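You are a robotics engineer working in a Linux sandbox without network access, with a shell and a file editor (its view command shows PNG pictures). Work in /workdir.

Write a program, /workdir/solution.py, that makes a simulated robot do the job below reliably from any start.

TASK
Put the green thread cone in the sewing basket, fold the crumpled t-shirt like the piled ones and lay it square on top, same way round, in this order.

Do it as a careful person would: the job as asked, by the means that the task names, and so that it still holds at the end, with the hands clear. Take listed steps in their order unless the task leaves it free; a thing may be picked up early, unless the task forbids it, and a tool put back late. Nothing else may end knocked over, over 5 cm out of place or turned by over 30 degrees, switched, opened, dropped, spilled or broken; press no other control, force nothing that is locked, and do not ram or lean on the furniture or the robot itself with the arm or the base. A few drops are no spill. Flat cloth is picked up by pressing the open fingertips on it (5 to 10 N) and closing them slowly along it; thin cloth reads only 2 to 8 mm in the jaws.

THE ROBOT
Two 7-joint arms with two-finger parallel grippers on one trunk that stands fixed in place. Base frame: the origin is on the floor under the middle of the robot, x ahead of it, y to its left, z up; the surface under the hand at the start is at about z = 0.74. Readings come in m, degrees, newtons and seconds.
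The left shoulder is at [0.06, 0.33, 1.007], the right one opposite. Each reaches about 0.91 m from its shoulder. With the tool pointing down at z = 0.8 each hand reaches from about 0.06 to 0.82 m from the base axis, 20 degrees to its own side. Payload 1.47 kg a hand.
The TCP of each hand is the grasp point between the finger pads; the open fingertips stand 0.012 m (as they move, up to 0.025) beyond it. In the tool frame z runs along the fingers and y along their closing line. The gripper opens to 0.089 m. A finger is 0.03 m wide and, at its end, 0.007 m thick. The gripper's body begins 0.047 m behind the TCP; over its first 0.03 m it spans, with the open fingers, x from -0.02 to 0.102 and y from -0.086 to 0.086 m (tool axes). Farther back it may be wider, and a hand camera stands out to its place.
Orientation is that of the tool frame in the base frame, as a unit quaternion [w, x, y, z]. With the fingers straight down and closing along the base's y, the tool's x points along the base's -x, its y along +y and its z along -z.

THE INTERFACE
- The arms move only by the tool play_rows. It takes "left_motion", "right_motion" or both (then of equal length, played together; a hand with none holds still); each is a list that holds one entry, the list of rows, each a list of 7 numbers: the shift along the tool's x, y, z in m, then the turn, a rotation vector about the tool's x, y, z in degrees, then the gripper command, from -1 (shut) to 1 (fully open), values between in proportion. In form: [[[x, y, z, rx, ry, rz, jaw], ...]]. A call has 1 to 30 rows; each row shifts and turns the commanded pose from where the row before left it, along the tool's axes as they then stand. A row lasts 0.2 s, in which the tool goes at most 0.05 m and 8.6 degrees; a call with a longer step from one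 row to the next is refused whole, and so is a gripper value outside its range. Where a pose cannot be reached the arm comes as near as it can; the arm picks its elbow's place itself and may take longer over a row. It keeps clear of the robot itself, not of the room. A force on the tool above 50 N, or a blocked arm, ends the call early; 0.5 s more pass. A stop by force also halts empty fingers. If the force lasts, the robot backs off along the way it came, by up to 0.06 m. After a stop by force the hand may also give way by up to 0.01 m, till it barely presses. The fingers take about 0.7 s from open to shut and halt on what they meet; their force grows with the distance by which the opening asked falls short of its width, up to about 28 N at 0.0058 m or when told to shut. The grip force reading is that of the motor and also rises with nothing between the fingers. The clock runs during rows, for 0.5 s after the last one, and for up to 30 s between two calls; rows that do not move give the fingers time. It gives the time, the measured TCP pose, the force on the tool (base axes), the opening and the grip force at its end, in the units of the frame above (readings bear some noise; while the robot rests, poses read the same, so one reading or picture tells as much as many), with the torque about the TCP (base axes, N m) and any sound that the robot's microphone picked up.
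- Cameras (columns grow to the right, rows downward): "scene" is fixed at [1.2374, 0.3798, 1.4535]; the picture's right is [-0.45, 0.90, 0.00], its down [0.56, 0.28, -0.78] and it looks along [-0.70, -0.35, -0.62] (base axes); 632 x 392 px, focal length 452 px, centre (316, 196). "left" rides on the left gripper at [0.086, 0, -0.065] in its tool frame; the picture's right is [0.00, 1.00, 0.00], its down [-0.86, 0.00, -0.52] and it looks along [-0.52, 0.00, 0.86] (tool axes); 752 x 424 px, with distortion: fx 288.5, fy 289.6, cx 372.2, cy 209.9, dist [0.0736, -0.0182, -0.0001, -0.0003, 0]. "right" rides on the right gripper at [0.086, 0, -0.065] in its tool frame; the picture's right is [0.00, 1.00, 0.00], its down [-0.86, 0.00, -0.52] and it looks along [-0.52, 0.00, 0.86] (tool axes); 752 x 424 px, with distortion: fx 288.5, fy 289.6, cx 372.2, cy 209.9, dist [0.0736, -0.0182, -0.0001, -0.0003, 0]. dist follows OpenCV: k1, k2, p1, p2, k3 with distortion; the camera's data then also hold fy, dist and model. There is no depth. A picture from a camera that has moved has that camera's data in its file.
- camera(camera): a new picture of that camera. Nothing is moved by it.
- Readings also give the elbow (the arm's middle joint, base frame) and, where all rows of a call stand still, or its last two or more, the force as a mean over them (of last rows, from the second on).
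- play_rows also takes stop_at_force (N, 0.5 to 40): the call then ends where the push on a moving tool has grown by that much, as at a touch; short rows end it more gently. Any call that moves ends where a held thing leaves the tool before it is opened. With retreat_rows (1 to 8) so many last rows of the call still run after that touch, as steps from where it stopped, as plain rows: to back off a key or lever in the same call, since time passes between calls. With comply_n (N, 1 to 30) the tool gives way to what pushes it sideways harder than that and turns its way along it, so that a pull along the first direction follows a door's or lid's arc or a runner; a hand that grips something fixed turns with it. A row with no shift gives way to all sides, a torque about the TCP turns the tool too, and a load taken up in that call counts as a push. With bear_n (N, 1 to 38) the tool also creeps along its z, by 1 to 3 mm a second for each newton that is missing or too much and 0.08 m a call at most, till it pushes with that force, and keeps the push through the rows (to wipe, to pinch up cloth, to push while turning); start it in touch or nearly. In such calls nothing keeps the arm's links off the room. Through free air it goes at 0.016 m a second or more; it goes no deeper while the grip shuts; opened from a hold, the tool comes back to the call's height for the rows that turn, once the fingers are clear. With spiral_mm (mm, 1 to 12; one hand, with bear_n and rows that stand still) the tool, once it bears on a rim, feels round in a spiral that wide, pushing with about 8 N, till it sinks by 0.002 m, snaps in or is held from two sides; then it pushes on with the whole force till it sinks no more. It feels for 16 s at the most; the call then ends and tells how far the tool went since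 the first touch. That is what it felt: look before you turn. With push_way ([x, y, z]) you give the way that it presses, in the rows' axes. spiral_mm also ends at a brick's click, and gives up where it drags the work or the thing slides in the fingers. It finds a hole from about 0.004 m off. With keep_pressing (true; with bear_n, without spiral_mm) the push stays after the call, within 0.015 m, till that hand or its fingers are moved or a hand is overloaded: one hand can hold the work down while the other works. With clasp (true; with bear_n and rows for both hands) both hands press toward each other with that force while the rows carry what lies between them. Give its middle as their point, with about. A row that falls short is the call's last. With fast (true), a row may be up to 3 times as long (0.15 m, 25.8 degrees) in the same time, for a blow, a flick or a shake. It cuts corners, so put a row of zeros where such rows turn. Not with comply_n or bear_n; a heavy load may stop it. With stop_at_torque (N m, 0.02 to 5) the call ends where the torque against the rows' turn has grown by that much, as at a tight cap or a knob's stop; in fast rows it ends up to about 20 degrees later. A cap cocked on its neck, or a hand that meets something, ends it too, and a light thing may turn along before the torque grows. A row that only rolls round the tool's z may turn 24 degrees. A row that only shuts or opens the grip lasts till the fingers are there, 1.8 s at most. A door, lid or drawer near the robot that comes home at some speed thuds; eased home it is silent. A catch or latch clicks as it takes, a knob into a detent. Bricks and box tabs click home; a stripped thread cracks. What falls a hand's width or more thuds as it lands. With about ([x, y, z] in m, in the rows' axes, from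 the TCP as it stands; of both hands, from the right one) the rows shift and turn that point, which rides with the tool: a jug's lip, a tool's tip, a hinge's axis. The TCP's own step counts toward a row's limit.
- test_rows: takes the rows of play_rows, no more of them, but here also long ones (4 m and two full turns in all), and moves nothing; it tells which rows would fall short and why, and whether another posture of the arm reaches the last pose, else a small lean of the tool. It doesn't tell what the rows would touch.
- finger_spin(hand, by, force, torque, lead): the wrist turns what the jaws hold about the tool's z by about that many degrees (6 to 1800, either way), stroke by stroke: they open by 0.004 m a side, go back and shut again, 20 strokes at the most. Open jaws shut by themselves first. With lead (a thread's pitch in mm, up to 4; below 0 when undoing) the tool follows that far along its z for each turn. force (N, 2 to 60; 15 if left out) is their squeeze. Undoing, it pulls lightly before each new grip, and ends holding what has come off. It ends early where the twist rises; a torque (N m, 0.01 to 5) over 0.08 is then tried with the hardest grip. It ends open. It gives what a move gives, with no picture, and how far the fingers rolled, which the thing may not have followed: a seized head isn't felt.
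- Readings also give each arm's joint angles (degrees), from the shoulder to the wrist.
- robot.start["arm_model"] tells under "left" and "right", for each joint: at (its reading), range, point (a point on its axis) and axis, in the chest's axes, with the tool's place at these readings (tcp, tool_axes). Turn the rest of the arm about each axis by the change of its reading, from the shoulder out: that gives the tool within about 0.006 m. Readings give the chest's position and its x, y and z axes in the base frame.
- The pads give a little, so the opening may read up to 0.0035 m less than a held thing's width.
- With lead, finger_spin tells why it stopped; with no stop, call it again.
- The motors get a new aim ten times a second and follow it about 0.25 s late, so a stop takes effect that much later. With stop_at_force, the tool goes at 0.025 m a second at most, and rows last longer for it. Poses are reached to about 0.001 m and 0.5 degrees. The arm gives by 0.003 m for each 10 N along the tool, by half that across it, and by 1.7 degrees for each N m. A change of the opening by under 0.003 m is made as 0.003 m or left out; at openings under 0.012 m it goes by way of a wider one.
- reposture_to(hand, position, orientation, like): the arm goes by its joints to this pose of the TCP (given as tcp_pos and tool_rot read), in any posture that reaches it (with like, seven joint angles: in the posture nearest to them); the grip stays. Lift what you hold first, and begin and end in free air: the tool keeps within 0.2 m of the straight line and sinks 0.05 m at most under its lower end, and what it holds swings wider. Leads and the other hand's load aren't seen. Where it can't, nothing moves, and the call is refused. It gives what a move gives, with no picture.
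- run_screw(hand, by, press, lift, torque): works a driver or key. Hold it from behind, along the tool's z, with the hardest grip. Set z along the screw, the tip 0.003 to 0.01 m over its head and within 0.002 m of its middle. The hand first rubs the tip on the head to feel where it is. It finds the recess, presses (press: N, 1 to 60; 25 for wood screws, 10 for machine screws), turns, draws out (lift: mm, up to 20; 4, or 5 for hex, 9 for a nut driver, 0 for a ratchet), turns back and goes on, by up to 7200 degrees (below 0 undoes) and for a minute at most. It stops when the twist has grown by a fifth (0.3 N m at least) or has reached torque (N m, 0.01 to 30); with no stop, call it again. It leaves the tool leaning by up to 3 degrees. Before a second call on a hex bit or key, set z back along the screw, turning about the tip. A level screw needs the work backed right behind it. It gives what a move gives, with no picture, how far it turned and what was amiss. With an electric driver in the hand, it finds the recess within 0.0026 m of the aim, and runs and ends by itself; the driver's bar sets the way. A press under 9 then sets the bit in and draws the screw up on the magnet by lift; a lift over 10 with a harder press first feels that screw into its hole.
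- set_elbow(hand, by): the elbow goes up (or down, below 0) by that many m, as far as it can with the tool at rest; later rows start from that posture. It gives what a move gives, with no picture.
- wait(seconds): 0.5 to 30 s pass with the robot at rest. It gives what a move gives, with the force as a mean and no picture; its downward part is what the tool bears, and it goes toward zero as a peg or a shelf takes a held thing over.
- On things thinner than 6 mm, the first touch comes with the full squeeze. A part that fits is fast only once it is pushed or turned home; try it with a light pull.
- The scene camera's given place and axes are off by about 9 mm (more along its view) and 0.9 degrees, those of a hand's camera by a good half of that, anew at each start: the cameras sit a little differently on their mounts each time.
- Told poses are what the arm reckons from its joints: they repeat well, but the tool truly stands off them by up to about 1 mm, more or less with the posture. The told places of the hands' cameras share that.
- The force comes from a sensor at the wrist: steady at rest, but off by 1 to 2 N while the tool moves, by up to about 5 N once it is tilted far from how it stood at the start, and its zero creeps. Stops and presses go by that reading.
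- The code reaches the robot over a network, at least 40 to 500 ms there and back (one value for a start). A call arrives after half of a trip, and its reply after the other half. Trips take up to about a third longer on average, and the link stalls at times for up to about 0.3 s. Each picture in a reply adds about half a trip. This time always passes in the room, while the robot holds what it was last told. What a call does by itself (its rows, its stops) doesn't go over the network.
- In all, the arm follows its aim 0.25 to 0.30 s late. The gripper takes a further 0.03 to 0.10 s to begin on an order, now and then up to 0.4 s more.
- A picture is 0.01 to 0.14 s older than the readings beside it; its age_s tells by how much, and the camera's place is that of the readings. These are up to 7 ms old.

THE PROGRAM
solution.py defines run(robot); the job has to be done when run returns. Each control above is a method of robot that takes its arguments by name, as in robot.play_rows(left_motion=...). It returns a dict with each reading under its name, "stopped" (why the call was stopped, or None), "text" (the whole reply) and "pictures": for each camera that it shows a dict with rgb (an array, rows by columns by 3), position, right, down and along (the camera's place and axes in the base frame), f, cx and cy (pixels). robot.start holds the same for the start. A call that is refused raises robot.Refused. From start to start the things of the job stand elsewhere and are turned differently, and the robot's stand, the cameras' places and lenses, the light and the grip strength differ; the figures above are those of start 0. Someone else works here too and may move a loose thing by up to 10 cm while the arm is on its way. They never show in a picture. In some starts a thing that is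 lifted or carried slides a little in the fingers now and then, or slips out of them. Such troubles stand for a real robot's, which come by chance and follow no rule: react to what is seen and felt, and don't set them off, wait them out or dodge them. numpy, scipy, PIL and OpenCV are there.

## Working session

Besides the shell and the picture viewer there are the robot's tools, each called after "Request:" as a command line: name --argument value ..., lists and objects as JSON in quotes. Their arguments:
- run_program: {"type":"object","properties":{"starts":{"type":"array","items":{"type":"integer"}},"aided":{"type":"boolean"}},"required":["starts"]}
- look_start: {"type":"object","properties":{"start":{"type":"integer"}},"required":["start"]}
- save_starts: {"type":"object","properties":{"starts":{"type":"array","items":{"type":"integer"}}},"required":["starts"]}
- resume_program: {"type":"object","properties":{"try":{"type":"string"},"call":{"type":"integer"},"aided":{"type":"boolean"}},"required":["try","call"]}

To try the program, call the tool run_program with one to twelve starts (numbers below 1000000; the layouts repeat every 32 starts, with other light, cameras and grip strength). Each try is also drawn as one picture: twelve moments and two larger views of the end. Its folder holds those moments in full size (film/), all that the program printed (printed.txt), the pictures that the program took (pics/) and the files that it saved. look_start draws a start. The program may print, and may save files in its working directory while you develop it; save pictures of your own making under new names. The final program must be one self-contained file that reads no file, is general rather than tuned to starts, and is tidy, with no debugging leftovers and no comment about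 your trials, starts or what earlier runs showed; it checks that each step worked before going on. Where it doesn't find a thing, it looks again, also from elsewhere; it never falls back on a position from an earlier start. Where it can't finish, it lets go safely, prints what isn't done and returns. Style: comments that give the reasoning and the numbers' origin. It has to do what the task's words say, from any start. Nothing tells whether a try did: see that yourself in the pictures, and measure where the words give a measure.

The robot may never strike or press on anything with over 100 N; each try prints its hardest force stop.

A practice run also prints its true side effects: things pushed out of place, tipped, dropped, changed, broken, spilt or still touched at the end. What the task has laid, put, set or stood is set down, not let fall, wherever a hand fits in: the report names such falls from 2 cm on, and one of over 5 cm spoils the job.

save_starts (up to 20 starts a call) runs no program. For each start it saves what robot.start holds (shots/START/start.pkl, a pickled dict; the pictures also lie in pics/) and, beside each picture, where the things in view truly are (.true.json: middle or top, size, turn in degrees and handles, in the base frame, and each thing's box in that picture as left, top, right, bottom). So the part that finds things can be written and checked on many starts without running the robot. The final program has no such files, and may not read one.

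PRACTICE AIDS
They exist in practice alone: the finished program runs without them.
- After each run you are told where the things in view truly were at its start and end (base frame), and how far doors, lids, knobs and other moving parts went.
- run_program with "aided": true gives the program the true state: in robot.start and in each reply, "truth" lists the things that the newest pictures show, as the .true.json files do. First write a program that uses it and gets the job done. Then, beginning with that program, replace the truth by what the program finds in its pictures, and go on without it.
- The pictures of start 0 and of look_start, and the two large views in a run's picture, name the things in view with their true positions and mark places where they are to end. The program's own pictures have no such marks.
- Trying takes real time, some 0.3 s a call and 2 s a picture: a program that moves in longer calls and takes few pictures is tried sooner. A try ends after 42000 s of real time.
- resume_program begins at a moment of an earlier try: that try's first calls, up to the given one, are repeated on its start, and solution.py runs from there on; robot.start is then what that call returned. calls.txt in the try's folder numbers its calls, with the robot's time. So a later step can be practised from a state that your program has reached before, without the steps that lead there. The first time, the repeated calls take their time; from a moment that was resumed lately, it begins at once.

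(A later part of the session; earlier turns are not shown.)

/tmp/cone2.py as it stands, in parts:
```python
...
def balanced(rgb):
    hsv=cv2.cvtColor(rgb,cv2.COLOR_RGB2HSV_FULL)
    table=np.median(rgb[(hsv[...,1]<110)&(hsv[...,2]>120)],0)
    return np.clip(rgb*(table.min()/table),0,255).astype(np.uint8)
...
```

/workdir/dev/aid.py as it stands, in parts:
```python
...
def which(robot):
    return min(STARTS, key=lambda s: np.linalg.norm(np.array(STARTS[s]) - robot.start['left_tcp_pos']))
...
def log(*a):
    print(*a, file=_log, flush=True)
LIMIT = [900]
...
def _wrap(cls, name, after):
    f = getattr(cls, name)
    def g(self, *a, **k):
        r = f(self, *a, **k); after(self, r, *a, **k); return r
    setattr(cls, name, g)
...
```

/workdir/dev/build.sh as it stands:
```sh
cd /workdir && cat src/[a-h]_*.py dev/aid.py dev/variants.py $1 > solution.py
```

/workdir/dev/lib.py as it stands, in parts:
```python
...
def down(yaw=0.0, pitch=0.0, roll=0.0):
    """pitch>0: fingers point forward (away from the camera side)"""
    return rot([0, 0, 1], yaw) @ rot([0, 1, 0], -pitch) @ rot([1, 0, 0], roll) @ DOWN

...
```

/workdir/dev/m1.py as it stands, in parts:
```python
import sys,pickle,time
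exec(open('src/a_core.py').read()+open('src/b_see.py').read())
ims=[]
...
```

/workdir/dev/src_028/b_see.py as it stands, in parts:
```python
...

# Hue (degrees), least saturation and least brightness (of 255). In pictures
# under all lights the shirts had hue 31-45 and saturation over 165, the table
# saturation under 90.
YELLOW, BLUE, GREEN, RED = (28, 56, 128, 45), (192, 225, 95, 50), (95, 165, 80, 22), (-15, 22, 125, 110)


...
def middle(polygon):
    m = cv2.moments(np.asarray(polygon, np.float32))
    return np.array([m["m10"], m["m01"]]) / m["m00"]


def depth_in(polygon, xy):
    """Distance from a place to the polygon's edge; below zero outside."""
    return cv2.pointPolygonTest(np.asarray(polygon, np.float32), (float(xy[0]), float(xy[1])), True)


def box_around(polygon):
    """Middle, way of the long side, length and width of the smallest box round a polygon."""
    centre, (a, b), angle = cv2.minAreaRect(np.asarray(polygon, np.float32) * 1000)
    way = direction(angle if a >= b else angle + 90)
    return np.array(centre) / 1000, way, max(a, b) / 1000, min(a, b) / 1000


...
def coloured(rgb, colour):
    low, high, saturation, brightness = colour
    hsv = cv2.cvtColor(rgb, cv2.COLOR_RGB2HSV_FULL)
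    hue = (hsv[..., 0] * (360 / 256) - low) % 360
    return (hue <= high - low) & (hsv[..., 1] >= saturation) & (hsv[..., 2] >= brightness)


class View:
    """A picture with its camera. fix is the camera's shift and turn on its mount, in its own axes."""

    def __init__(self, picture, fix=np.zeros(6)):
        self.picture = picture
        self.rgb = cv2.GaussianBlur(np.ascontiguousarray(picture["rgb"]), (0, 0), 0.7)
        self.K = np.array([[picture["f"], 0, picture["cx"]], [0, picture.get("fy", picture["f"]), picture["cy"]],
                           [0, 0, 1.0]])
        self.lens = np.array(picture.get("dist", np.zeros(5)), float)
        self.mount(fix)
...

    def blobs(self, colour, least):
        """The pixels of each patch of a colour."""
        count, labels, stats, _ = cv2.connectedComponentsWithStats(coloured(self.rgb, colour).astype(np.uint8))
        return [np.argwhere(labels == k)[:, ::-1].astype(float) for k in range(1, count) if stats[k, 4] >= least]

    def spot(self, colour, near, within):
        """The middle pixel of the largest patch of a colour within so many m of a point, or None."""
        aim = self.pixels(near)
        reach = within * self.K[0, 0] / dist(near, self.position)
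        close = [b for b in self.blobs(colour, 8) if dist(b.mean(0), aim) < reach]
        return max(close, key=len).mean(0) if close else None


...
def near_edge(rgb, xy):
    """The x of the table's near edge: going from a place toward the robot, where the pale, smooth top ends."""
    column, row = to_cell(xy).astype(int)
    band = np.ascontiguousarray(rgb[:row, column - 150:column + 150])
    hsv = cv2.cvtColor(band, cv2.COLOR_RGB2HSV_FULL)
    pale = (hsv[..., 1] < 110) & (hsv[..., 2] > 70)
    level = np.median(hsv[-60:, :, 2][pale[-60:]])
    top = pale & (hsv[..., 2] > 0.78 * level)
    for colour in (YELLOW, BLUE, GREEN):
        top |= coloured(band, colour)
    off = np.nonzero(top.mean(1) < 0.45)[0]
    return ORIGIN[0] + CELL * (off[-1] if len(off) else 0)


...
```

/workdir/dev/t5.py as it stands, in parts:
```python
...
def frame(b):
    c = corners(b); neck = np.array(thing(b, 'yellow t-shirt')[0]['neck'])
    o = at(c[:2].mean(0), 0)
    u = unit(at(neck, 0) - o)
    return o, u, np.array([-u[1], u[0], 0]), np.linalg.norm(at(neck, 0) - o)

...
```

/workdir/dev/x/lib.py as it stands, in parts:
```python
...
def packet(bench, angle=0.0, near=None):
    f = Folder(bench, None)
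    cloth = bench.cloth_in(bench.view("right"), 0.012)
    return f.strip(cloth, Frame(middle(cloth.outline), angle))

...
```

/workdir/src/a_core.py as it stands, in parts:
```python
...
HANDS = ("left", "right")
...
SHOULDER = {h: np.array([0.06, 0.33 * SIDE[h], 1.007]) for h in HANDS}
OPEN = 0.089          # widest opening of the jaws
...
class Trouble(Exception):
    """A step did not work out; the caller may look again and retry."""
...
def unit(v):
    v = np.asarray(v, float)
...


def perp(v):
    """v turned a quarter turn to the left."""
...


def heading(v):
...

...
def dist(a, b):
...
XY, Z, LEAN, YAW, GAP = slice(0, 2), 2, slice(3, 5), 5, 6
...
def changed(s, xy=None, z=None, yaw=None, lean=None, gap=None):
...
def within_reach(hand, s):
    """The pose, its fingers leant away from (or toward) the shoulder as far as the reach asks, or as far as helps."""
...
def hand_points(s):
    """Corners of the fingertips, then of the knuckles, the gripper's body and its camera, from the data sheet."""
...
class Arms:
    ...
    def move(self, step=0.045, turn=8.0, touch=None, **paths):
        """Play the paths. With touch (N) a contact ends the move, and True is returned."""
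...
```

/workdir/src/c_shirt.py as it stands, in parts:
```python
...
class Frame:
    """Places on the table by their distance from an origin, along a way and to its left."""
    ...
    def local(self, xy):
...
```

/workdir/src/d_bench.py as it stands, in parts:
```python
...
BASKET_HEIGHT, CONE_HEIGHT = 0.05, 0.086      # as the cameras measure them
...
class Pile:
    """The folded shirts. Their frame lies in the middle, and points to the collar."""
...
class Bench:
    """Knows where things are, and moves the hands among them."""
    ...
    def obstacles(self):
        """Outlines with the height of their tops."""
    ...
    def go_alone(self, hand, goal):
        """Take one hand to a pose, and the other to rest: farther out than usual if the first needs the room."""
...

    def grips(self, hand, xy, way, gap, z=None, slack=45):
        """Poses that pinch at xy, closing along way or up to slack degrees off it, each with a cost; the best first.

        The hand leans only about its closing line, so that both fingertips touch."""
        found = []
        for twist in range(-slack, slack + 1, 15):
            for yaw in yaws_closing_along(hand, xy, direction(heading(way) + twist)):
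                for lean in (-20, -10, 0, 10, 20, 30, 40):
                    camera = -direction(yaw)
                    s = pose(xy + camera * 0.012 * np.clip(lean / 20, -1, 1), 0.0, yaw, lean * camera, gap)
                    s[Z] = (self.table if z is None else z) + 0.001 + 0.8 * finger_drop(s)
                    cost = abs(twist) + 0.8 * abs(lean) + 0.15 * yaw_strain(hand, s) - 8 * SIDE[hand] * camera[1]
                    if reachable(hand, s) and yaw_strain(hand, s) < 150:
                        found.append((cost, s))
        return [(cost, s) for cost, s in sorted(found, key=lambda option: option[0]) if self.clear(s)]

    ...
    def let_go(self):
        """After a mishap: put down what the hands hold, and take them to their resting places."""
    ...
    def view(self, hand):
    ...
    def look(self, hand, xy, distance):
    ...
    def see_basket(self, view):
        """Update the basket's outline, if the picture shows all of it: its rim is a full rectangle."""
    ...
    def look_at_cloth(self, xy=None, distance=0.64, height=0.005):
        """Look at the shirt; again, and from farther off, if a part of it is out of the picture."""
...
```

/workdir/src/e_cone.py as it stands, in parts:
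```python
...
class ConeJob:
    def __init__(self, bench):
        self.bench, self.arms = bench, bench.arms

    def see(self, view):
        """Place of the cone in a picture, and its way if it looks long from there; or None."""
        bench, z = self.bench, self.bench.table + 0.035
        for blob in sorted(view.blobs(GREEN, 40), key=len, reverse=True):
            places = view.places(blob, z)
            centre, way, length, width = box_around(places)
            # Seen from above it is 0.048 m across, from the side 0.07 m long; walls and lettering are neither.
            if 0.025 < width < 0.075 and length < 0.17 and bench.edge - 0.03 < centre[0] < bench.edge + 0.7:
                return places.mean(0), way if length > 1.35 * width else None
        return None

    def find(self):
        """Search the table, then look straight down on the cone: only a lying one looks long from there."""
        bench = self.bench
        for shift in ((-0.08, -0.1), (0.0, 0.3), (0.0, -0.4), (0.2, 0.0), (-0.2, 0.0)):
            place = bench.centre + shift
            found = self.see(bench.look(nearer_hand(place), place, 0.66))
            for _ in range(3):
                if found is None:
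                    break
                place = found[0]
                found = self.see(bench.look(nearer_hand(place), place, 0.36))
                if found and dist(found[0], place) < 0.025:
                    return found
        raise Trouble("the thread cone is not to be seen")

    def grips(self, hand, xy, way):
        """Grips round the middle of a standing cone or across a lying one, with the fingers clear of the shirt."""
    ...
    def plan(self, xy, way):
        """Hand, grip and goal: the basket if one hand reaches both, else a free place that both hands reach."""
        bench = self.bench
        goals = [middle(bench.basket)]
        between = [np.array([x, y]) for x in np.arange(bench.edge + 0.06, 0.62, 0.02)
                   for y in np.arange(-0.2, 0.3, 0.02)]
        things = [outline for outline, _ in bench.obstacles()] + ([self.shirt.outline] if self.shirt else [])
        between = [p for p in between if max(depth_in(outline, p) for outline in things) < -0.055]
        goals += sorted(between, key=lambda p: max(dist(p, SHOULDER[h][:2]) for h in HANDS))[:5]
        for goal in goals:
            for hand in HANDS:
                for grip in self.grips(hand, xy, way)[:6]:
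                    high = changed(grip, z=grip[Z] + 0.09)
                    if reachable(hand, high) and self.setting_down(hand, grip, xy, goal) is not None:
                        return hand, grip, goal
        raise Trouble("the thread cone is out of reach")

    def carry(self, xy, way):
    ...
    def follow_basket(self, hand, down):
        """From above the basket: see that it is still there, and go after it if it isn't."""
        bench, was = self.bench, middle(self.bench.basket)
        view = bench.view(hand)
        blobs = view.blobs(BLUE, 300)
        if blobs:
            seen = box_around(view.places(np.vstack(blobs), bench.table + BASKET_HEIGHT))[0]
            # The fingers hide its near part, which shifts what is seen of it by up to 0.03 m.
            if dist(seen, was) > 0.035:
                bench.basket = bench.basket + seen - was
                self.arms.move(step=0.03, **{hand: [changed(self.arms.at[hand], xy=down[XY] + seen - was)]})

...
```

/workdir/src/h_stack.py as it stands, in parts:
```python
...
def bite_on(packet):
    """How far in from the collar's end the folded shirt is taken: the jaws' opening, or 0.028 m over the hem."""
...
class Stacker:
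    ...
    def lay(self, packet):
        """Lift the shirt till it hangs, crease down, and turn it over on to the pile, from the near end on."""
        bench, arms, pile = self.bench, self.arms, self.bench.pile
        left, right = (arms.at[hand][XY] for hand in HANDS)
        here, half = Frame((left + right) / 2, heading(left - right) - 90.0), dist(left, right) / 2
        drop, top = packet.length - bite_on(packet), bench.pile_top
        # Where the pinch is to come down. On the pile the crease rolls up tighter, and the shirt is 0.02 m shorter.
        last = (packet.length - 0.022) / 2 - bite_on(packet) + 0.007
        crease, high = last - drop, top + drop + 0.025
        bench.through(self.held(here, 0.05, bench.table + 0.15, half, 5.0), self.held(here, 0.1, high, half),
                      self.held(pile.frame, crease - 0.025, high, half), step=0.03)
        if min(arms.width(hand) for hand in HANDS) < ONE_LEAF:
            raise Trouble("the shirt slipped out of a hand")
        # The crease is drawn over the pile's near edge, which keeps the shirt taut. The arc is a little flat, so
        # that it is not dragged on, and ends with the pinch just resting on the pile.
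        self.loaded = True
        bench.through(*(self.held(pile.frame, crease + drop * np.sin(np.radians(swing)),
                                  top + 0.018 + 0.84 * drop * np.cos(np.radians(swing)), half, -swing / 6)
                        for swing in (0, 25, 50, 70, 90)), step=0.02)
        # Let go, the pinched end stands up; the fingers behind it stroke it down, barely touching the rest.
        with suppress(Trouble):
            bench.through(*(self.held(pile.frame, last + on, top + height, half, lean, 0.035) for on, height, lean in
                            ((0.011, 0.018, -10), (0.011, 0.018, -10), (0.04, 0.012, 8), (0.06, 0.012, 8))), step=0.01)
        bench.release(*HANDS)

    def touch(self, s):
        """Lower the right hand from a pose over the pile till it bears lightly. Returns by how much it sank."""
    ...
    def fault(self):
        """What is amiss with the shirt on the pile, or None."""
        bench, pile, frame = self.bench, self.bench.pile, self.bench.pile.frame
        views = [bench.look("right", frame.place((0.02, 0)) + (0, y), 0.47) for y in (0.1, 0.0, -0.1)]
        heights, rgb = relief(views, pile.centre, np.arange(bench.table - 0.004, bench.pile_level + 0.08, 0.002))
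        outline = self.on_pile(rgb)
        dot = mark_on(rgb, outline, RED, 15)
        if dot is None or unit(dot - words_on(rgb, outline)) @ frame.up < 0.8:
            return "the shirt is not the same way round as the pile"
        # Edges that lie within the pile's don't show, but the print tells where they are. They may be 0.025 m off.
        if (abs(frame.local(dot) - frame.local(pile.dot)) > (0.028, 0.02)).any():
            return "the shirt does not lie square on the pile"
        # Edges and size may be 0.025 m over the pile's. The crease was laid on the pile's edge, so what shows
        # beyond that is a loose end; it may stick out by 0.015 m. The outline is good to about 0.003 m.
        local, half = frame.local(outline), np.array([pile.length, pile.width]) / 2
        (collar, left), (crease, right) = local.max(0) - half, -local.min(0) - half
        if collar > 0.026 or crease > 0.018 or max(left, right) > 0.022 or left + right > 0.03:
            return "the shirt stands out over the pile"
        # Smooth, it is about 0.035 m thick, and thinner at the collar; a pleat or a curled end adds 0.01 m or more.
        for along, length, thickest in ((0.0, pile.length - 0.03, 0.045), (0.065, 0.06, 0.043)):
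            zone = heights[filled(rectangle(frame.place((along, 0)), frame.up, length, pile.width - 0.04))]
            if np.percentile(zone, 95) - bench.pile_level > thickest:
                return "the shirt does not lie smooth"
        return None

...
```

```bash
cd /workdir; rm -rf dev/src_029; cp -r src dev/src_029; python3 - <<'E'
def sub(f,a,b,n=1):
    s=open(f).read(); assert s.count(a)==n,(f,a,s.count(a)); open(f,'w').write(s.replace(a,b))
h='src/h_stack.py'; g='src/g_fold.py'; f='src/f_spread.py'; d='src/d_bench.py'; c='src/c_shirt.py'; a='src/a_core.py'; e='src/e_cone.py'; b='src/b_see.py'
sub(b,'''# Hue (degrees), least saturation and least brightness (of 255). In pictures
# under all lights the shirts had hue 31-45 and saturation over 165, the table
# saturation under 90.
YELLOW, BLUE, GREEN, RED = (28, 56, 128, 45), (192, 225, 95, 50), (95, 165, 80, 22), (-15, 22, 125, 110)
''','''# Hue (degrees), least saturation and least brightness (of 255). Whatever the
# light, the shirts have hue 31-53 and saturation over 140, the table saturation
# under 110. The cone's green is too dull for that: it holds for balanced pictures.
YELLOW, BLUE, RED, GREEN = (28, 56, 128, 45), (192, 225, 95, 50), (-15, 22, 125, 110), (105, 175, 45, 30)
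''')
sub(b,'''class View:
''','''def balanced(rgb):
    """A picture without the colour cast of light and camera: the pale table comes out grey."""
    hsv = cv2.cvtColor(rgb, cv2.COLOR_RGB2HSV_FULL)
    pale = rgb[(hsv[..., 1] < 110) & (hsv[..., 2] > 120)]
    table = np.median(pale, 0) if len(pale) else np.ones(3)
    return (rgb * (table.min() / table)).astype(np.uint8)


def blobs(rgb, colour, least):
    """The pixels of each patch of a colour, the largest patch first."""
    count, labels, stats, _ = cv2.connectedComponentsWithStats(coloured(rgb, colour).astype(np.uint8))
    found = [np.argwhere(labels == k)[:, ::-1].astype(float) for k in range(1, count) if stats[k, 4] >= least]
    return sorted(found, key=len, reverse=True)


class View:
''')
sub(b,'''    def blobs(self, colour, least):
        """The pixels of each patch of a colour."""
        count, labels, stats, _ = cv2.connectedComponentsWithStats(coloured(self.rgb, colour).astype(np.uint8))
        return [np.argwhere(labels == k)[:, ::-1].astype(float) for k in range(1, count) if stats[k, 4] >= least]

''','')
sub(b,'''        close = [b for b in self.blobs(colour, 8) if dist(b.mean(0), aim) < reach]
        return max(close, key=len).mean(0) if close else None
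''','''        return next((b.mean(0) for b in blobs(self.rgb, colour, 8) if dist(b.mean(0), aim) < reach), None)
''')
sub(b,'''    for colour in (YELLOW, BLUE, GREEN):
''','''    for colour in (YELLOW, BLUE):
''')
sub(d,'''    def grips(self, hand, xy, way, gap, z=None, slack=45):
        """Poses that pinch at xy, closing along way or up to slack degrees off it, each with a cost; the best first.

        The hand leans only about its closing line, so that both fingertips touch."""
''','''    def grips(self, hand, xy, way, gap, z=None, slack=45, clear=None):
        """Poses that pinch at xy, closing along way or up to slack degrees off it, each with a cost; the best first.

        The hand leans only about its closing line, so that both fingertips touch."""
        clear = clear or self.clear
''')
sub(d,'key=lambda option: option[0]) if self.clear(s)]','key=lambda option: option[0]) if clear(s)]')
sub(e,'''        bench, z = self.bench, self.bench.table + 0.035
        for blob in sorted(view.blobs(GREEN, 40), key=len, reverse=True):
            places = view.places(blob, z)
            centre, way, length, width = box_around(places)
            # Seen from above it is 0.048 m across, from the side 0.07 m long; walls and lettering are neither.
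            if 0.025 < width < 0.075 and length < 0.17 and bench.edge - 0.03 < centre[0] < bench.edge + 0.7:
                return places.mean(0), way if length > 1.35 * width else None
''','''        bench = self.bench
        # There are green things about the room too; only the table's stretch from pile to basket counts.
        low = (bench.edge - 0.03, bench.pile.outline[:, 1].min() - 0.1)
        high = (bench.edge + 0.7, bench.basket[:, 1].max() + 0.1)
        for blob in blobs(balanced(view.rgb), GREEN, 40):
            # Its foot mirrors the table, so the green is that of the upper part, about 0.05 m up.
            places = view.places(blob, bench.table + 0.05)
            centre, way, length, width = box_around(places)
            # That part is 0.035 m across and, from the side, 0.07 m long; the shirts' lettering is thinner.
            if 0.022 < width < 0.075 and length < 0.17 and (low < centre).all() and (centre < high).all():
                return places.mean(0), way if length > 1.35 * width else None
''')
sub(e,'''        bench = self.bench
        if way is not None:
            options = bench.grips(hand, xy, perp(way), 0.075, bench.table + 0.004, slack=0)
        else:
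            options = bench.grips(hand, xy, perp(xy - SHOULDER[hand][:2]), 0.075, bench.table + 0.022, slack=90)

        def on_shirt(s):
            return self.shirt is not None and max(depth_in(self.shirt.outline, p) for p in hand_points(s)[:4]) > -0.005

''','''        bench = self.bench

        def off_the_rim(s):
            return min(depth_in(bench.basket, p) for p in hand_points(s)[:4]) > 0.012

        def on_shirt(s):
            return max(depth_in(self.shirt.outline, p) for p in hand_points(s)[:4]) > -0.005

        clear = off_the_rim if depth_in(bench.basket, xy) > 0 else None
        if way is not None:
            options = bench.grips(hand, xy, perp(way), 0.075, bench.table + 0.008, 0, clear)
        else:
            options = bench.grips(hand, xy, perp(xy - SHOULDER[hand][:2]), 0.075, bench.table + 0.022, 90, clear)
''')
sub(e,"things = [outline for outline, _ in bench.obstacles()] + ([self.shirt.outline] if self.shirt else [])","things = [outline for outline, _ in bench.obstacles()] + [self.shirt.outline]")
sub(e,'''        self.bench, self.arms = bench, bench.arms

    def see(''','''        self.bench, self.arms = bench, bench.arms
        self.shirt = bench.look_at_cloth(height=0.02)

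    def see(''')
sub(e,'''        blobs = view.blobs(BLUE, 300)
        if blobs:
            seen = box_around(view.places(np.vstack(blobs), bench.table + BASKET_HEIGHT))[0]
''','''        parts = blobs(view.rgb, BLUE, 300)
        if parts:
            seen = box_around(view.places(np.vstack(parts), bench.table + BASKET_HEIGHT))[0]
''')
sub(e,'''        bench = self.bench
        self.shirt = bench.look_at_cloth(height=0.02)
        for _ in range(10):
            try:
                xy, way = self.find()
                if depth_in(bench.basket, xy) > -0.1:
                    bench.see_basket(bench.look("left", middle(bench.basket), 0.5))
                if depth_in(bench.basket, xy) > 0.015:
                    return
                self.carry(xy, way)
            except Trouble:
                bench.let_go()
''','''        bench, set_down = self.bench, False
        for tries_left in reversed(range(14)):
            try:
                xy, way = self.find()
                if depth_in(bench.basket, xy) > -0.1:
                    bench.see_basket(bench.look("left", middle(bench.basket), 0.5))
                # A cone that has fallen into the basket is set down afresh, if the fingers fit in beside it.
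                if depth_in(bench.basket, xy) > 0.015 and (set_down or tries_left < 3 or not self.grips("left", xy, way)):
                    return
                set_down = False
                self.carry(xy, way)
                set_down = True
            except Trouble:
                bench.let_go()
''')
sub(h,'''        # Where the pinch is to come down. On the pile the crease rolls up tighter, and the shirt is 0.02 m shorter.
        last = (packet.length - 0.022) / 2 - bite_on(packet) + 0.007
''','''        # Where the pinch is to come down. On the pile the crease rolls up tighter, and the shirt is 0.02 m shorter.
        last = (packet.length - 0.02) / 2 - bite_on(packet)
''')
sub(h,'''        # Edges that lie within the pile's don't show, but the print tells where they are. They may be 0.025 m off.
        if (abs(frame.local(dot) - frame.local(pile.dot)) > (0.028, 0.02)).any():
''','''        # Edges that lie within the pile's don't show, but the print tells where they are; they may be 0.025 m off.
        # Edge on edge, this shirt's print lies 0.01 m nearer to the collar's end than the pile's.
        if abs(frame.local(dot) - frame.local(pile.dot) - (0.01, 0.0)).max() > 0.02:
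''')
sub(h,'''        # Edges and size may be 0.025 m over the pile's. The crease was laid on the pile's edge, so what shows
        # beyond that is a loose end; it may stick out by 0.015 m. The outline is good to about 0.003 m.
''','''        # Edges and size may be 0.025 m over the pile's, which reads 0.003 to 0.005 m small at each edge.
''')
sub(h,'if collar > 0.026 or crease > 0.018 or max(left, right) > 0.022 or left + right > 0.03:','if collar > 0.026 or max(crease, left, right) > 0.021 or left + right > 0.03:')
E
cat > dev/c2.py <<'E'

# cone trials: the first carry ends in a forced drop
LIMIT[0] = 330
SC = {}
_carry = ConeJob.carry
_wrap(ConeJob, 'find', lambda s, r: log('   FOUND', r[0].round(3), r[1], 'depth %.3f' % depth_in(s.bench.basket, r[0])))
def _carry2(s, xy, way):
    if SC.get('done'):
        _carry(s, xy, way); log('   CARRIED'); return
    SC['done'] = True
    bench, arms = s.bench, s.arms
    hand, grip, goal = s.plan(xy, way); above = changed(grip, z=grip[Z] + 0.09)
    bench.go_alone(hand, above); arms.move(step=0.03, **{hand: [grip]}); arms.move(**{hand: [changed(grip, gap=0.0)]})
    kind = which(arms.robot) % 4
    shirt = middle(s.shirt.outline)
    to = [middle(bench.basket) + (0.01, -0.015), middle(bench.basket), shirt, xy][kind]
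    at = within_reach(hand, changed(above, xy=to, gap=0.0, lean=(0, 0), yaw=180 + heading(to - SHOULDER[hand][:2])))
    if kind in (1, 3):
        at = changed(at, lean=at[LEAN] + 48 * unit(to - SHOULDER[hand][:2]), z=at[Z] - (0.02 if kind == 1 else 0.05))
        at[XY] -= 0.01 * unit(to - SHOULDER[hand][:2])
    log('   DROP', kind, at.round(3))
    arms.move(step=0.03, **{hand: [changed(above, gap=0.0), changed(at, z=above[Z]), at]})
    arms.move(**{hand: [changed(at, gap=OPEN)] * 6})
    raise Trouble('forced drop')
ConeJob.carry = _carry2
def pile_shirt(bench, stacker): pass
E
sh dev/build.sh dev/c2.py; awk 'length>120 {print FILENAME": "FNR": "length}' src/*.py; grep -n "GREEN" src/*.py; python3 - <<'E'
import sys,pickle,glob
exec(''.join(open(f).read() for f in sorted(glob.glob('src/[a-h]_*.py'))))
# the new see() on every saved cone picture, incl. those with the cone in the basket
miss=[];n=0;asp=[]
for f in sorted(glob.glob('runs/02[789]_start*/*_find.pkl')):
    p=pickle.load(open(f,'rb')); st=p[3]; q=st['pile']; b=Bench.__new__(Bench); b.__dict__.update(st); b.pile=Pile(Frame(q['centre'],heading(q['up'])),q['length'],q['width'],q['dot'])
    hand=min(HANDS,key=lambda h:dist(st['at'][h][:3],p[0]['position'])); v=View(p[0],st['fix'][hand]); j=ConeJob.__new__(ConeJob); j.bench=b; r=j.see(v)
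    near=v.position[2]<1.2; n+=1
    if r is None: miss.append((f[5:-9],near))
    elif near and r[1] is not None: asp.append((f[5:-9],r[0].round(3)))
print(n,'none:',[m for m in miss if '77' not in m[0]],len(miss),'lying:',asp)
E
```

```text
src/e_cone.py: 132: 122
src/b_see.py:12:YELLOW, BLUE, RED, GREEN = (28, 56, 128, 45), (192, 225, 95, 50), (-15, 22, 125, 110), (105, 175, 45, 30)
src/e_cone.py:16:        for blob in blobs(balanced(view.rgb), GREEN, 40):
257 none: [('028_start51/043', np.False_)] 14 lying: []
```

```bash
cd /workdir; python3 - <<'E'
def sub(f,a,b,n=1):
    s=open(f).read(); assert s.count(a)==n,(f,a,s.count(a)); open(f,'w').write(s.replace(a,b))
sub('src/e_cone.py','''                if depth_in(bench.basket, xy) > 0.015 and (set_down or tries_left < 3 or not self.grips("left", xy, way)):
                    return
''','''                inside = depth_in(bench.basket, xy) > 0.015
                if inside and (set_down or tries_left < 3 or not self.grips("left", xy, way)):
                    return
''')
E
sh dev/build.sh dev/c2.py; python3 -c "import ast;ast.parse(open('solution.py').read())"
```

```text
(no output)
```

Request:
run_program --starts '[206,252,299,266,256,233,223,216,271,245,77,250]'

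```text
start 206: the program ran to its end; ended at 102 s after 76 calls; force stops 0; side effects: tee thread was dropped, not set down; green thread cone was let fall 11 cm into its place; picture: runs/035_start206/film.png
truly, at the start (base frame, m): green thread cone middle [0.569, -0.287, 0.783], turned 161.0 degrees; tee basket top [0.672, 0.299, 0.744], turned -82.0 degrees; yellow t-shirt middle [0.601, -0.105, 0.764], its own corners (two of the hem, then the upper outer ends) [[0.592, -0.076, 0.741], [0.581, -0.099, 0.741], [0.627, -0.153, 0.741], [0.519, -0.094, 0.747]], the middle of its top edge [0.661, -0.102, 0.75], 23% lying open; sewing basket middle [0.672, 0.299, 0.765], turned -82.0 degrees
truly, at the end (base frame, m): green thread cone middle [0.713, 0.287, 0.764], turned -78.0 degrees; tee basket top [0.672, 0.299, 0.744], turned -82.0 degrees; yellow t-shirt middle [0.601, -0.105, 0.764], its own corners (two of the hem, then the upper outer ends) [[0.592, -0.076, 0.741], [0.581, -0.099, 0.741], [0.627, -0.153, 0.741], [0.519, -0.094, 0.747]], the middle of its top edge [0.661, -0.102, 0.75], 23% lying open; sewing basket middle [0.672, 0.299, 0.765], turned -82.0 degrees

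start 252: the program ran to its end; ended at 153 s after 120 calls; force stops 0; side effects: tee thread was dropped, not set down; green thread cone was let fall 7 cm into its place; picture: runs/035_start252/film.png
truly, at the start (base frame, m): green thread cone middle [0.335, -0.306, 0.783], turned 168.0 degrees; tee basket top [0.567, 0.34, 0.744], turned -79.0 degrees; yellow t-shirt middle [0.487, -0.114, 0.764], its own corners (two of the hem, then the upper outer ends) [[0.468, -0.09, 0.741], [0.466, -0.115, 0.741], [0.528, -0.15, 0.741], [0.406, -0.132, 0.747]], the middle of its top edge [0.542, -0.09, 0.75], 23% lying open; folded yellow t-shirt middle [0.525, -0.468, 0.771], turned -60.0 degrees; folded yellow t-shirt middle [0.537, -0.473, 0.75], turned -63.0 degrees; sewing basket middle [0.567, 0.34, 0.765], turned -79.0 degrees
truly, at the end (base frame, m): green thread cone middle [0.568, 0.35, 0.787], turned -121.0 degrees; tee basket top [0.567, 0.343, 0.744], turned -79.0 degrees; yellow t-shirt middle [0.487, -0.114, 0.764], its own corners (two of the hem, then the upper outer ends) [[0.468, -0.09, 0.741], [0.466, -0.115, 0.741], [0.528, -0.15, 0.741], [0.406, -0.132, 0.747]], the middle of its top edge [0.542, -0.09, 0.75], 23% lying open; folded yellow t-shirt middle [0.525, -0.468, 0.771], turned -60.0 degrees; folded yellow t-shirt middle [0.537, -0.473, 0.75], turned -63.0 degrees; sewing basket middle [0.567, 0.343, 0.765], turned -79.0 degrees

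start 299: the program ran to its end; ended at 118 s after 92 calls; force stops 0; side effects: none; picture: runs/035_start299/film.png
truly, at the start (base frame, m): green thread cone middle [0.265, -0.045, 0.783], turned 114.0 degrees; tee basket top [0.469, 0.485, 0.744], turned -56.0 degrees; yellow t-shirt middle [0.449, 0.109, 0.764], its own corners (two of the hem, then the upper outer ends) [[0.432, 0.135, 0.741], [0.429, 0.109, 0.741], [0.489, 0.072, 0.741], [0.368, 0.095, 0.747]], the middle of its top edge [0.506, 0.131, 0.75], 23% lying open; sewing basket middle [0.469, 0.485, 0.765], turned -56.0 degrees; folded yellow t-shirt middle [0.45, -0.304, 0.771], turned -112.0 degrees; folded yellow t-shirt middle [0.455, -0.311, 0.75], turned -114.0 degrees
truly, at the end (base frame, m): green thread cone middle [0.465, 0.484, 0.764], turned 61.0 degrees; tee basket top [0.47, 0.486, 0.744], turned -56.0 degrees; yellow t-shirt middle [0.449, 0.109, 0.764], its own corners (two of the hem, then the upper outer ends) [[0.432, 0.135, 0.741], [0.429, 0.109, 0.741], [0.489, 0.072, 0.741], [0.368, 0.095, 0.747]], the middle of its top edge [0.506, 0.131, 0.75], 23% lying open; folded yellow t-shirt middle [0.45, -0.304, 0.771], turned -112.0 degrees; sewing basket middle [0.47, 0.486, 0.765], turned -56.0 degrees; folded yellow t-shirt middle [0.455, -0.311, 0.75], turned -114.0 degrees

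start 266: the program ran to its end; ended at 118 s after 93 calls; force stops 0; side effects: tee thread was dropped, not set down; green thread cone was let fall 8 cm into its place; picture: runs/035_start266/film.png
truly, at the start (base frame, m): green thread cone middle [0.294, -0.198, 0.783], turned -109.0 degrees; tee basket top [0.586, 0.44, 0.744], turned -106.0 degrees; yellow t-shirt middle [0.504, -0.034, 0.764], its own corners (two of the hem, then the upper outer ends) [[0.497, -0.004, 0.741], [0.485, -0.026, 0.741], [0.527, -0.083, 0.741], [0.423, -0.017, 0.747]], the middle of its top edge [0.565, -0.034, 0.75], 23% lying open; folded yellow t-shirt middle [0.604, -0.355, 0.771], turned -106.0 degrees; sewing basket middle [0.586, 0.44, 0.765], turned -106.0 degrees; folded yellow t-shirt middle [0.611, -0.365, 0.75], turned -109.0 degrees
truly, at the end (base frame, m): green thread cone middle [0.586, 0.447, 0.787], turned -34.0 degrees; tee basket top [0.586, 0.444, 0.744], turned -105.0 degrees; yellow t-shirt middle [0.504, -0.034, 0.764], its own corners (two of the hem, then the upper outer ends) [[0.497, -0.004, 0.741], [0.485, -0.026, 0.741], [0.527, -0.083, 0.741], [0.423, -0.017, 0.747]], the middle of its top edge [0.565, -0.034, 0.75], 23% lying open; folded yellow t-shirt middle [0.604, -0.355, 0.771], turned -106.0 degrees; sewing basket middle [0.586, 0.444, 0.765], turned -105.0 degrees; folded yellow t-shirt middle [0.611, -0.365, 0.75], turned -109.0 degrees

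start 256: the program ran to its end; ended at 195 s after 137 calls; force stops 0; side effects: none; picture: runs/035_start256/film.png
truly, at the start (base frame, m): green thread cone middle [0.522, -0.333, 0.783], turned -23.0 degrees; tee basket top [0.62, 0.317, 0.744], turned -110.0 degrees; yellow t-shirt middle [0.658, -0.097, 0.764], its own corners (two of the hem, then the upper outer ends) [[0.654, -0.067, 0.741], [0.64, -0.088, 0.741], [0.677, -0.148, 0.741], [0.579, -0.073, 0.747]], the middle of its top edge [0.719, -0.103, 0.75], 24% lying open
truly, at the end (base frame, m): green thread cone middle [0.617, 0.317, 0.764], turned 77.0 degrees; tee basket top [0.62, 0.317, 0.744], turned -110.0 degrees; yellow t-shirt middle [0.658, -0.097, 0.764], its own corners (two of the hem, then the upper outer ends) [[0.654, -0.067, 0.741], [0.64, -0.088, 0.741], [0.677, -0.148, 0.741], [0.579, -0.073, 0.747]], the middle of its top edge [0.719, -0.103, 0.75], 24% lying open; sewing basket middle [0.62, 0.317, 0.765], turned -110.0 degrees; folded yellow t-shirt middle [0.732, -0.452, 0.771], turned -111.0 degrees; folded yellow t-shirt middle [0.738, -0.459, 0.75], turned -113.0 degrees

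start 233: the program ran to its end; ended at 129 s after 93 calls; force stops 0; side effects: tee thread was dropped, not set down; green thread cone was let fall 8 cm into its place; picture: runs/035_start233/film.png
truly, at the start (base frame, m): green thread cone middle [0.279, -0.181, 0.783], turned 167.0 degrees; tee basket top [0.461, 0.391, 0.744], turned -84.0 degrees; yellow t-shirt middle [0.484, -0.048, 0.764], its own corners (two of the hem, then the upper outer ends) [[0.467, -0.022, 0.741], [0.463, -0.047, 0.741], [0.523, -0.086, 0.741], [0.403, -0.06, 0.747]], the middle of its top edge [0.541, -0.027, 0.75], 24% lying open; sewing basket middle [0.461, 0.391, 0.765], turned -84.0 degrees
truly, at the end (base frame, m): green thread cone middle [0.46, 0.392, 0.787], turned -138.0 degrees; tee basket top [0.463, 0.392, 0.744], turned -84.0 degrees; yellow t-shirt middle [0.484, -0.048, 0.764], its own corners (two of the hem, then the upper outer ends) [[0.467, -0.022, 0.741], [0.463, -0.047, 0.741], [0.523, -0.086, 0.741], [0.403, -0.06, 0.747]], the middle of its top edge [0.541, -0.027, 0.75], 24% lying open; folded yellow t-shirt middle [0.372, -0.43, 0.771], turned -55.0 degrees; sewing basket middle [0.463, 0.392, 0.765], turned -84.0 degrees; folded yellow t-shirt middle [0.384, -0.434, 0.75], turned -58.0 degrees

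start 223: the program ran to its end; ended at 141 s after 93 calls; force stops 0; side effects: none; picture: runs/035_start223/film.png
truly, at the start (base frame, m): green thread cone middle [0.426, -0.015, 0.783], turned -172.0 degrees; tee basket top [0.6, 0.54, 0.744], turned -114.0 degrees; yellow t-shirt middle [0.591, 0.101, 0.764], its own corners (two of the hem, then the upper outer ends) [[0.595, 0.131, 0.741], [0.576, 0.115, 0.741], [0.595, 0.046, 0.741], [0.522, 0.146, 0.747]], the middle of its top edge [0.648, 0.078, 0.75], 23% lying open; sewing basket middle [0.6, 0.54, 0.765], turned -114.0 degrees; folded yellow t-shirt middle [0.64, -0.271, 0.771], turned -85.0 degrees
truly, at the end (base frame, m): green thread cone middle [0.595, 0.535, 0.764], turned -64.0 degrees; tee basket top [0.6, 0.54, 0.744], turned -114.0 degrees; yellow t-shirt middle [0.591, 0.101, 0.764], its own corners (two of the hem, then the upper outer ends) [[0.595, 0.131, 0.741], [0.576, 0.115, 0.741], [0.595, 0.046, 0.741], [0.522, 0.146, 0.747]], the middle of its top edge [0.648, 0.078, 0.75], 23% lying open; sewing basket middle [0.6, 0.54, 0.765], turned -114.0 degrees; folded yellow t-shirt middle [0.64, -0.271, 0.771], turned -85.0 degrees; folded yellow t-shirt middle [0.653, -0.275, 0.75], turned -88.0 degrees

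start 216: the program ran to its end; ended at 213 s after 155 calls; force stops 0; side effects: tee thread was dropped, not set down; green thread cone was let fall 11 cm into its place; picture: runs/035_start216/film.png
truly, at the start (base frame, m): green thread cone middle [0.507, -0.309, 0.783], turned 139.0 degrees; tee basket top [0.619, 0.267, 0.744], turned -117.0 degrees; yellow t-shirt middle [0.62, -0.118, 0.764], its own corners (two of the hem, then the upper outer ends) [[0.625, -0.088, 0.741], [0.605, -0.104, 0.741], [0.623, -0.173, 0.741], [0.551, -0.073, 0.747]], the middle of its top edge [0.676, -0.141, 0.75], 23% lying open; sewing basket middle [0.619, 0.267, 0.765], turned -117.0 degrees
truly, at the end (base frame, m): green thread cone middle [0.632, 0.29, 0.764], turned -26.0 degrees; tee basket top [0.63, 0.282, 0.744], turned -115.0 degrees; yellow t-shirt middle [0.62, -0.118, 0.764], its own corners (two of the hem, then the upper outer ends) [[0.625, -0.088, 0.741], [0.605, -0.104, 0.741], [0.623, -0.173, 0.741], [0.551, -0.073, 0.747]], the middle of its top edge [0.676, -0.141, 0.75], 23% lying open; sewing basket middle [0.63, 0.282, 0.765], turned -115.0 degrees; folded yellow t-shirt middle [0.705, -0.463, 0.771], turned -120.0 degrees; folded yellow t-shirt middle [0.708, -0.471, 0.75], turned -122.0 degrees

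start 271: the program ran to its end; ended at 125 s after 90 calls; force stops 0; side effects: none; picture: runs/035_start271/film.png
truly, at the start (base frame, m): green thread cone middle [0.374, -0.228, 0.783], turned -53.0 degrees; tee basket top [0.356, 0.359, 0.744], turned -98.0 degrees; yellow t-shirt middle [0.506, -0.067, 0.764], its own corners (two of the hem, then the upper outer ends) [[0.499, -0.037, 0.741], [0.487, -0.059, 0.741], [0.53, -0.116, 0.741], [0.425, -0.051, 0.747]], the middle of its top edge [0.567, -0.066, 0.75], 23% lying open; sewing basket middle [0.356, 0.359, 0.765], turned -98.0 degrees; folded yellow t-shirt middle [0.458, -0.431, 0.771], turned -101.0 degrees
truly, at the end (base frame, m): green thread cone middle [0.364, 0.362, 0.764], turned 141.0 degrees; tee basket top [0.356, 0.359, 0.744], turned -98.0 degrees; yellow t-shirt middle [0.506, -0.067, 0.764], its own corners (two of the hem, then the upper outer ends) [[0.499, -0.037, 0.741], [0.487, -0.059, 0.741], [0.53, -0.116, 0.741], [0.425, -0.051, 0.747]], the middle of its top edge [0.567, -0.066, 0.75], 23% lying open; folded yellow t-shirt middle [0.458, -0.431, 0.771], turned -101.0 degrees; sewing basket middle [0.356, 0.359, 0.765], turned -98.0 degrees; folded yellow t-shirt middle [0.466, -0.445, 0.75], turned -104.0 degrees

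start 245: the program ran to its end; ended at 111 s after 95 calls; force stops 0; side effects: tee thread was dropped, not set down; green thread cone was let fall 8 cm into its place; picture: runs/035_start245/film.png
truly, at the start (base frame, m): green thread cone middle [0.567, -0.358, 0.783], turned 129.0 degrees; tee basket top [0.592, 0.288, 0.744], turned -97.0 degrees; yellow t-shirt middle [0.7, -0.11, 0.764], its own corners (two of the hem, then the upper outer ends) [[0.681, -0.086, 0.741], [0.679, -0.111, 0.741], [0.741, -0.145, 0.741], [0.619, -0.129, 0.747]], the middle of its top edge [0.755, -0.085, 0.75], 23% lying open; folded yellow t-shirt middle [0.655, -0.534, 0.771], turned -96.0 degrees; folded yellow t-shirt middle [0.665, -0.549, 0.75], turned -98.0 degrees; sewing basket middle [0.592, 0.288, 0.765], turned -97.0 degrees
truly, at the end (base frame, m): green thread cone middle [0.582, 0.292, 0.764], turned -58.0 degrees; tee basket top [0.593, 0.288, 0.744], turned -97.0 degrees; yellow t-shirt middle [0.7, -0.11, 0.764], its own corners (two of the hem, then the upper outer ends) [[0.681, -0.086, 0.741], [0.679, -0.111, 0.741], [0.741, -0.145, 0.741], [0.619, -0.129, 0.747]], the middle of its top edge [0.755, -0.085, 0.75], 23% lying open; sewing basket middle [0.593, 0.288, 0.765], turned -97.0 degrees; folded yellow t-shirt middle [0.655, -0.534, 0.771], turned -96.0 degrees; folded yellow t-shirt middle [0.665, -0.549, 0.75], turned -98.0 degrees

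start 77: the program ran to its end; ended at 137 s after 111 calls; force stops 0; side effects: tee thread was dropped, not set down; green thread cone was let fall 7 cm into its place; picture: runs/035_start77/film.png
truly, at the start (base frame, m): green thread cone middle [0.35, -0.145, 0.783], turned 17.0 degrees; tee basket top [0.534, 0.368, 0.744], turned -62.0 degrees; yellow t-shirt middle [0.449, -0.036, 0.764], its own corners (two of the hem, then the upper outer ends) [[0.443, -0.006, 0.741], [0.43, -0.027, 0.741], [0.469, -0.086, 0.741], [0.369, -0.016, 0.747]], the middle of its top edge [0.509, -0.039, 0.75], 24% lying open; sewing basket middle [0.534, 0.368, 0.765], turned -62.0 degrees; folded yellow t-shirt middle [0.549, -0.405, 0.771], turned -112.0 degrees; folded yellow t-shirt middle [0.555, -0.411, 0.75], turned -115.0 degrees
truly, at the end (base frame, m): green thread cone middle [0.532, 0.372, 0.787], turned 83.0 degrees; tee basket top [0.534, 0.37, 0.744], turned -62.0 degrees; yellow t-shirt middle [0.449, -0.036, 0.764], its own corners (two of the hem, then the upper outer ends) [[0.443, -0.006, 0.741], [0.43, -0.027, 0.741], [0.469, -0.086, 0.741], [0.369, -0.016, 0.747]], the middle of its top edge [0.509, -0.039, 0.75], 24% lying open; folded yellow t-shirt middle [0.549, -0.405, 0.771], turned -112.0 degrees; sewing basket middle [0.534, 0.37, 0.765], turned -62.0 degrees; folded yellow t-shirt middle [0.555, -0.411, 0.75], turned -115.0 degrees

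start 250: the program ran to its end; ended at 132 s after 96 calls; force stops 0; side effects: none; picture: runs/035_start250/film.png
truly, at the start (base frame, m): green thread cone middle [0.507, 0.058, 0.783], turned -56.0 degrees; tee basket top [0.624, 0.577, 0.744], turned -112.0 degrees; yellow t-shirt middle [0.664, 0.219, 0.764], its own corners (two of the hem, then the upper outer ends) [[0.645, 0.243, 0.741], [0.643, 0.218, 0.741], [0.705, 0.183, 0.741], [0.583, 0.201, 0.747]], the middle of its top edge [0.719, 0.243, 0.75], 23% lying open; folded yellow t-shirt middle [0.657, -0.168, 0.771], turned -79.0 degrees; folded yellow t-shirt middle [0.671, -0.167, 0.75], turned -81.0 degrees
truly, at the end (base frame, m): green thread cone middle [0.619, 0.57, 0.764], turned 110.0 degrees; tee basket top [0.625, 0.577, 0.744], turned -112.0 degrees; yellow t-shirt middle [0.662, 0.219, 0.76], its own corners (two of the hem, then the upper outer ends) [[0.645, 0.246, 0.741], [0.643, 0.218, 0.741], [0.705, 0.182, 0.741], [0.577, 0.204, 0.745]], the middle of its top edge [0.722, 0.247, 0.749], 24% lying open; sewing basket middle [0.625, 0.577, 0.765], turned -112.0 degrees; folded yellow t-shirt middle [0.657, -0.168, 0.771], turned -79.0 degrees; folded yellow t-shirt middle [0.671, -0.167, 0.75], turned -81.0 degrees
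```

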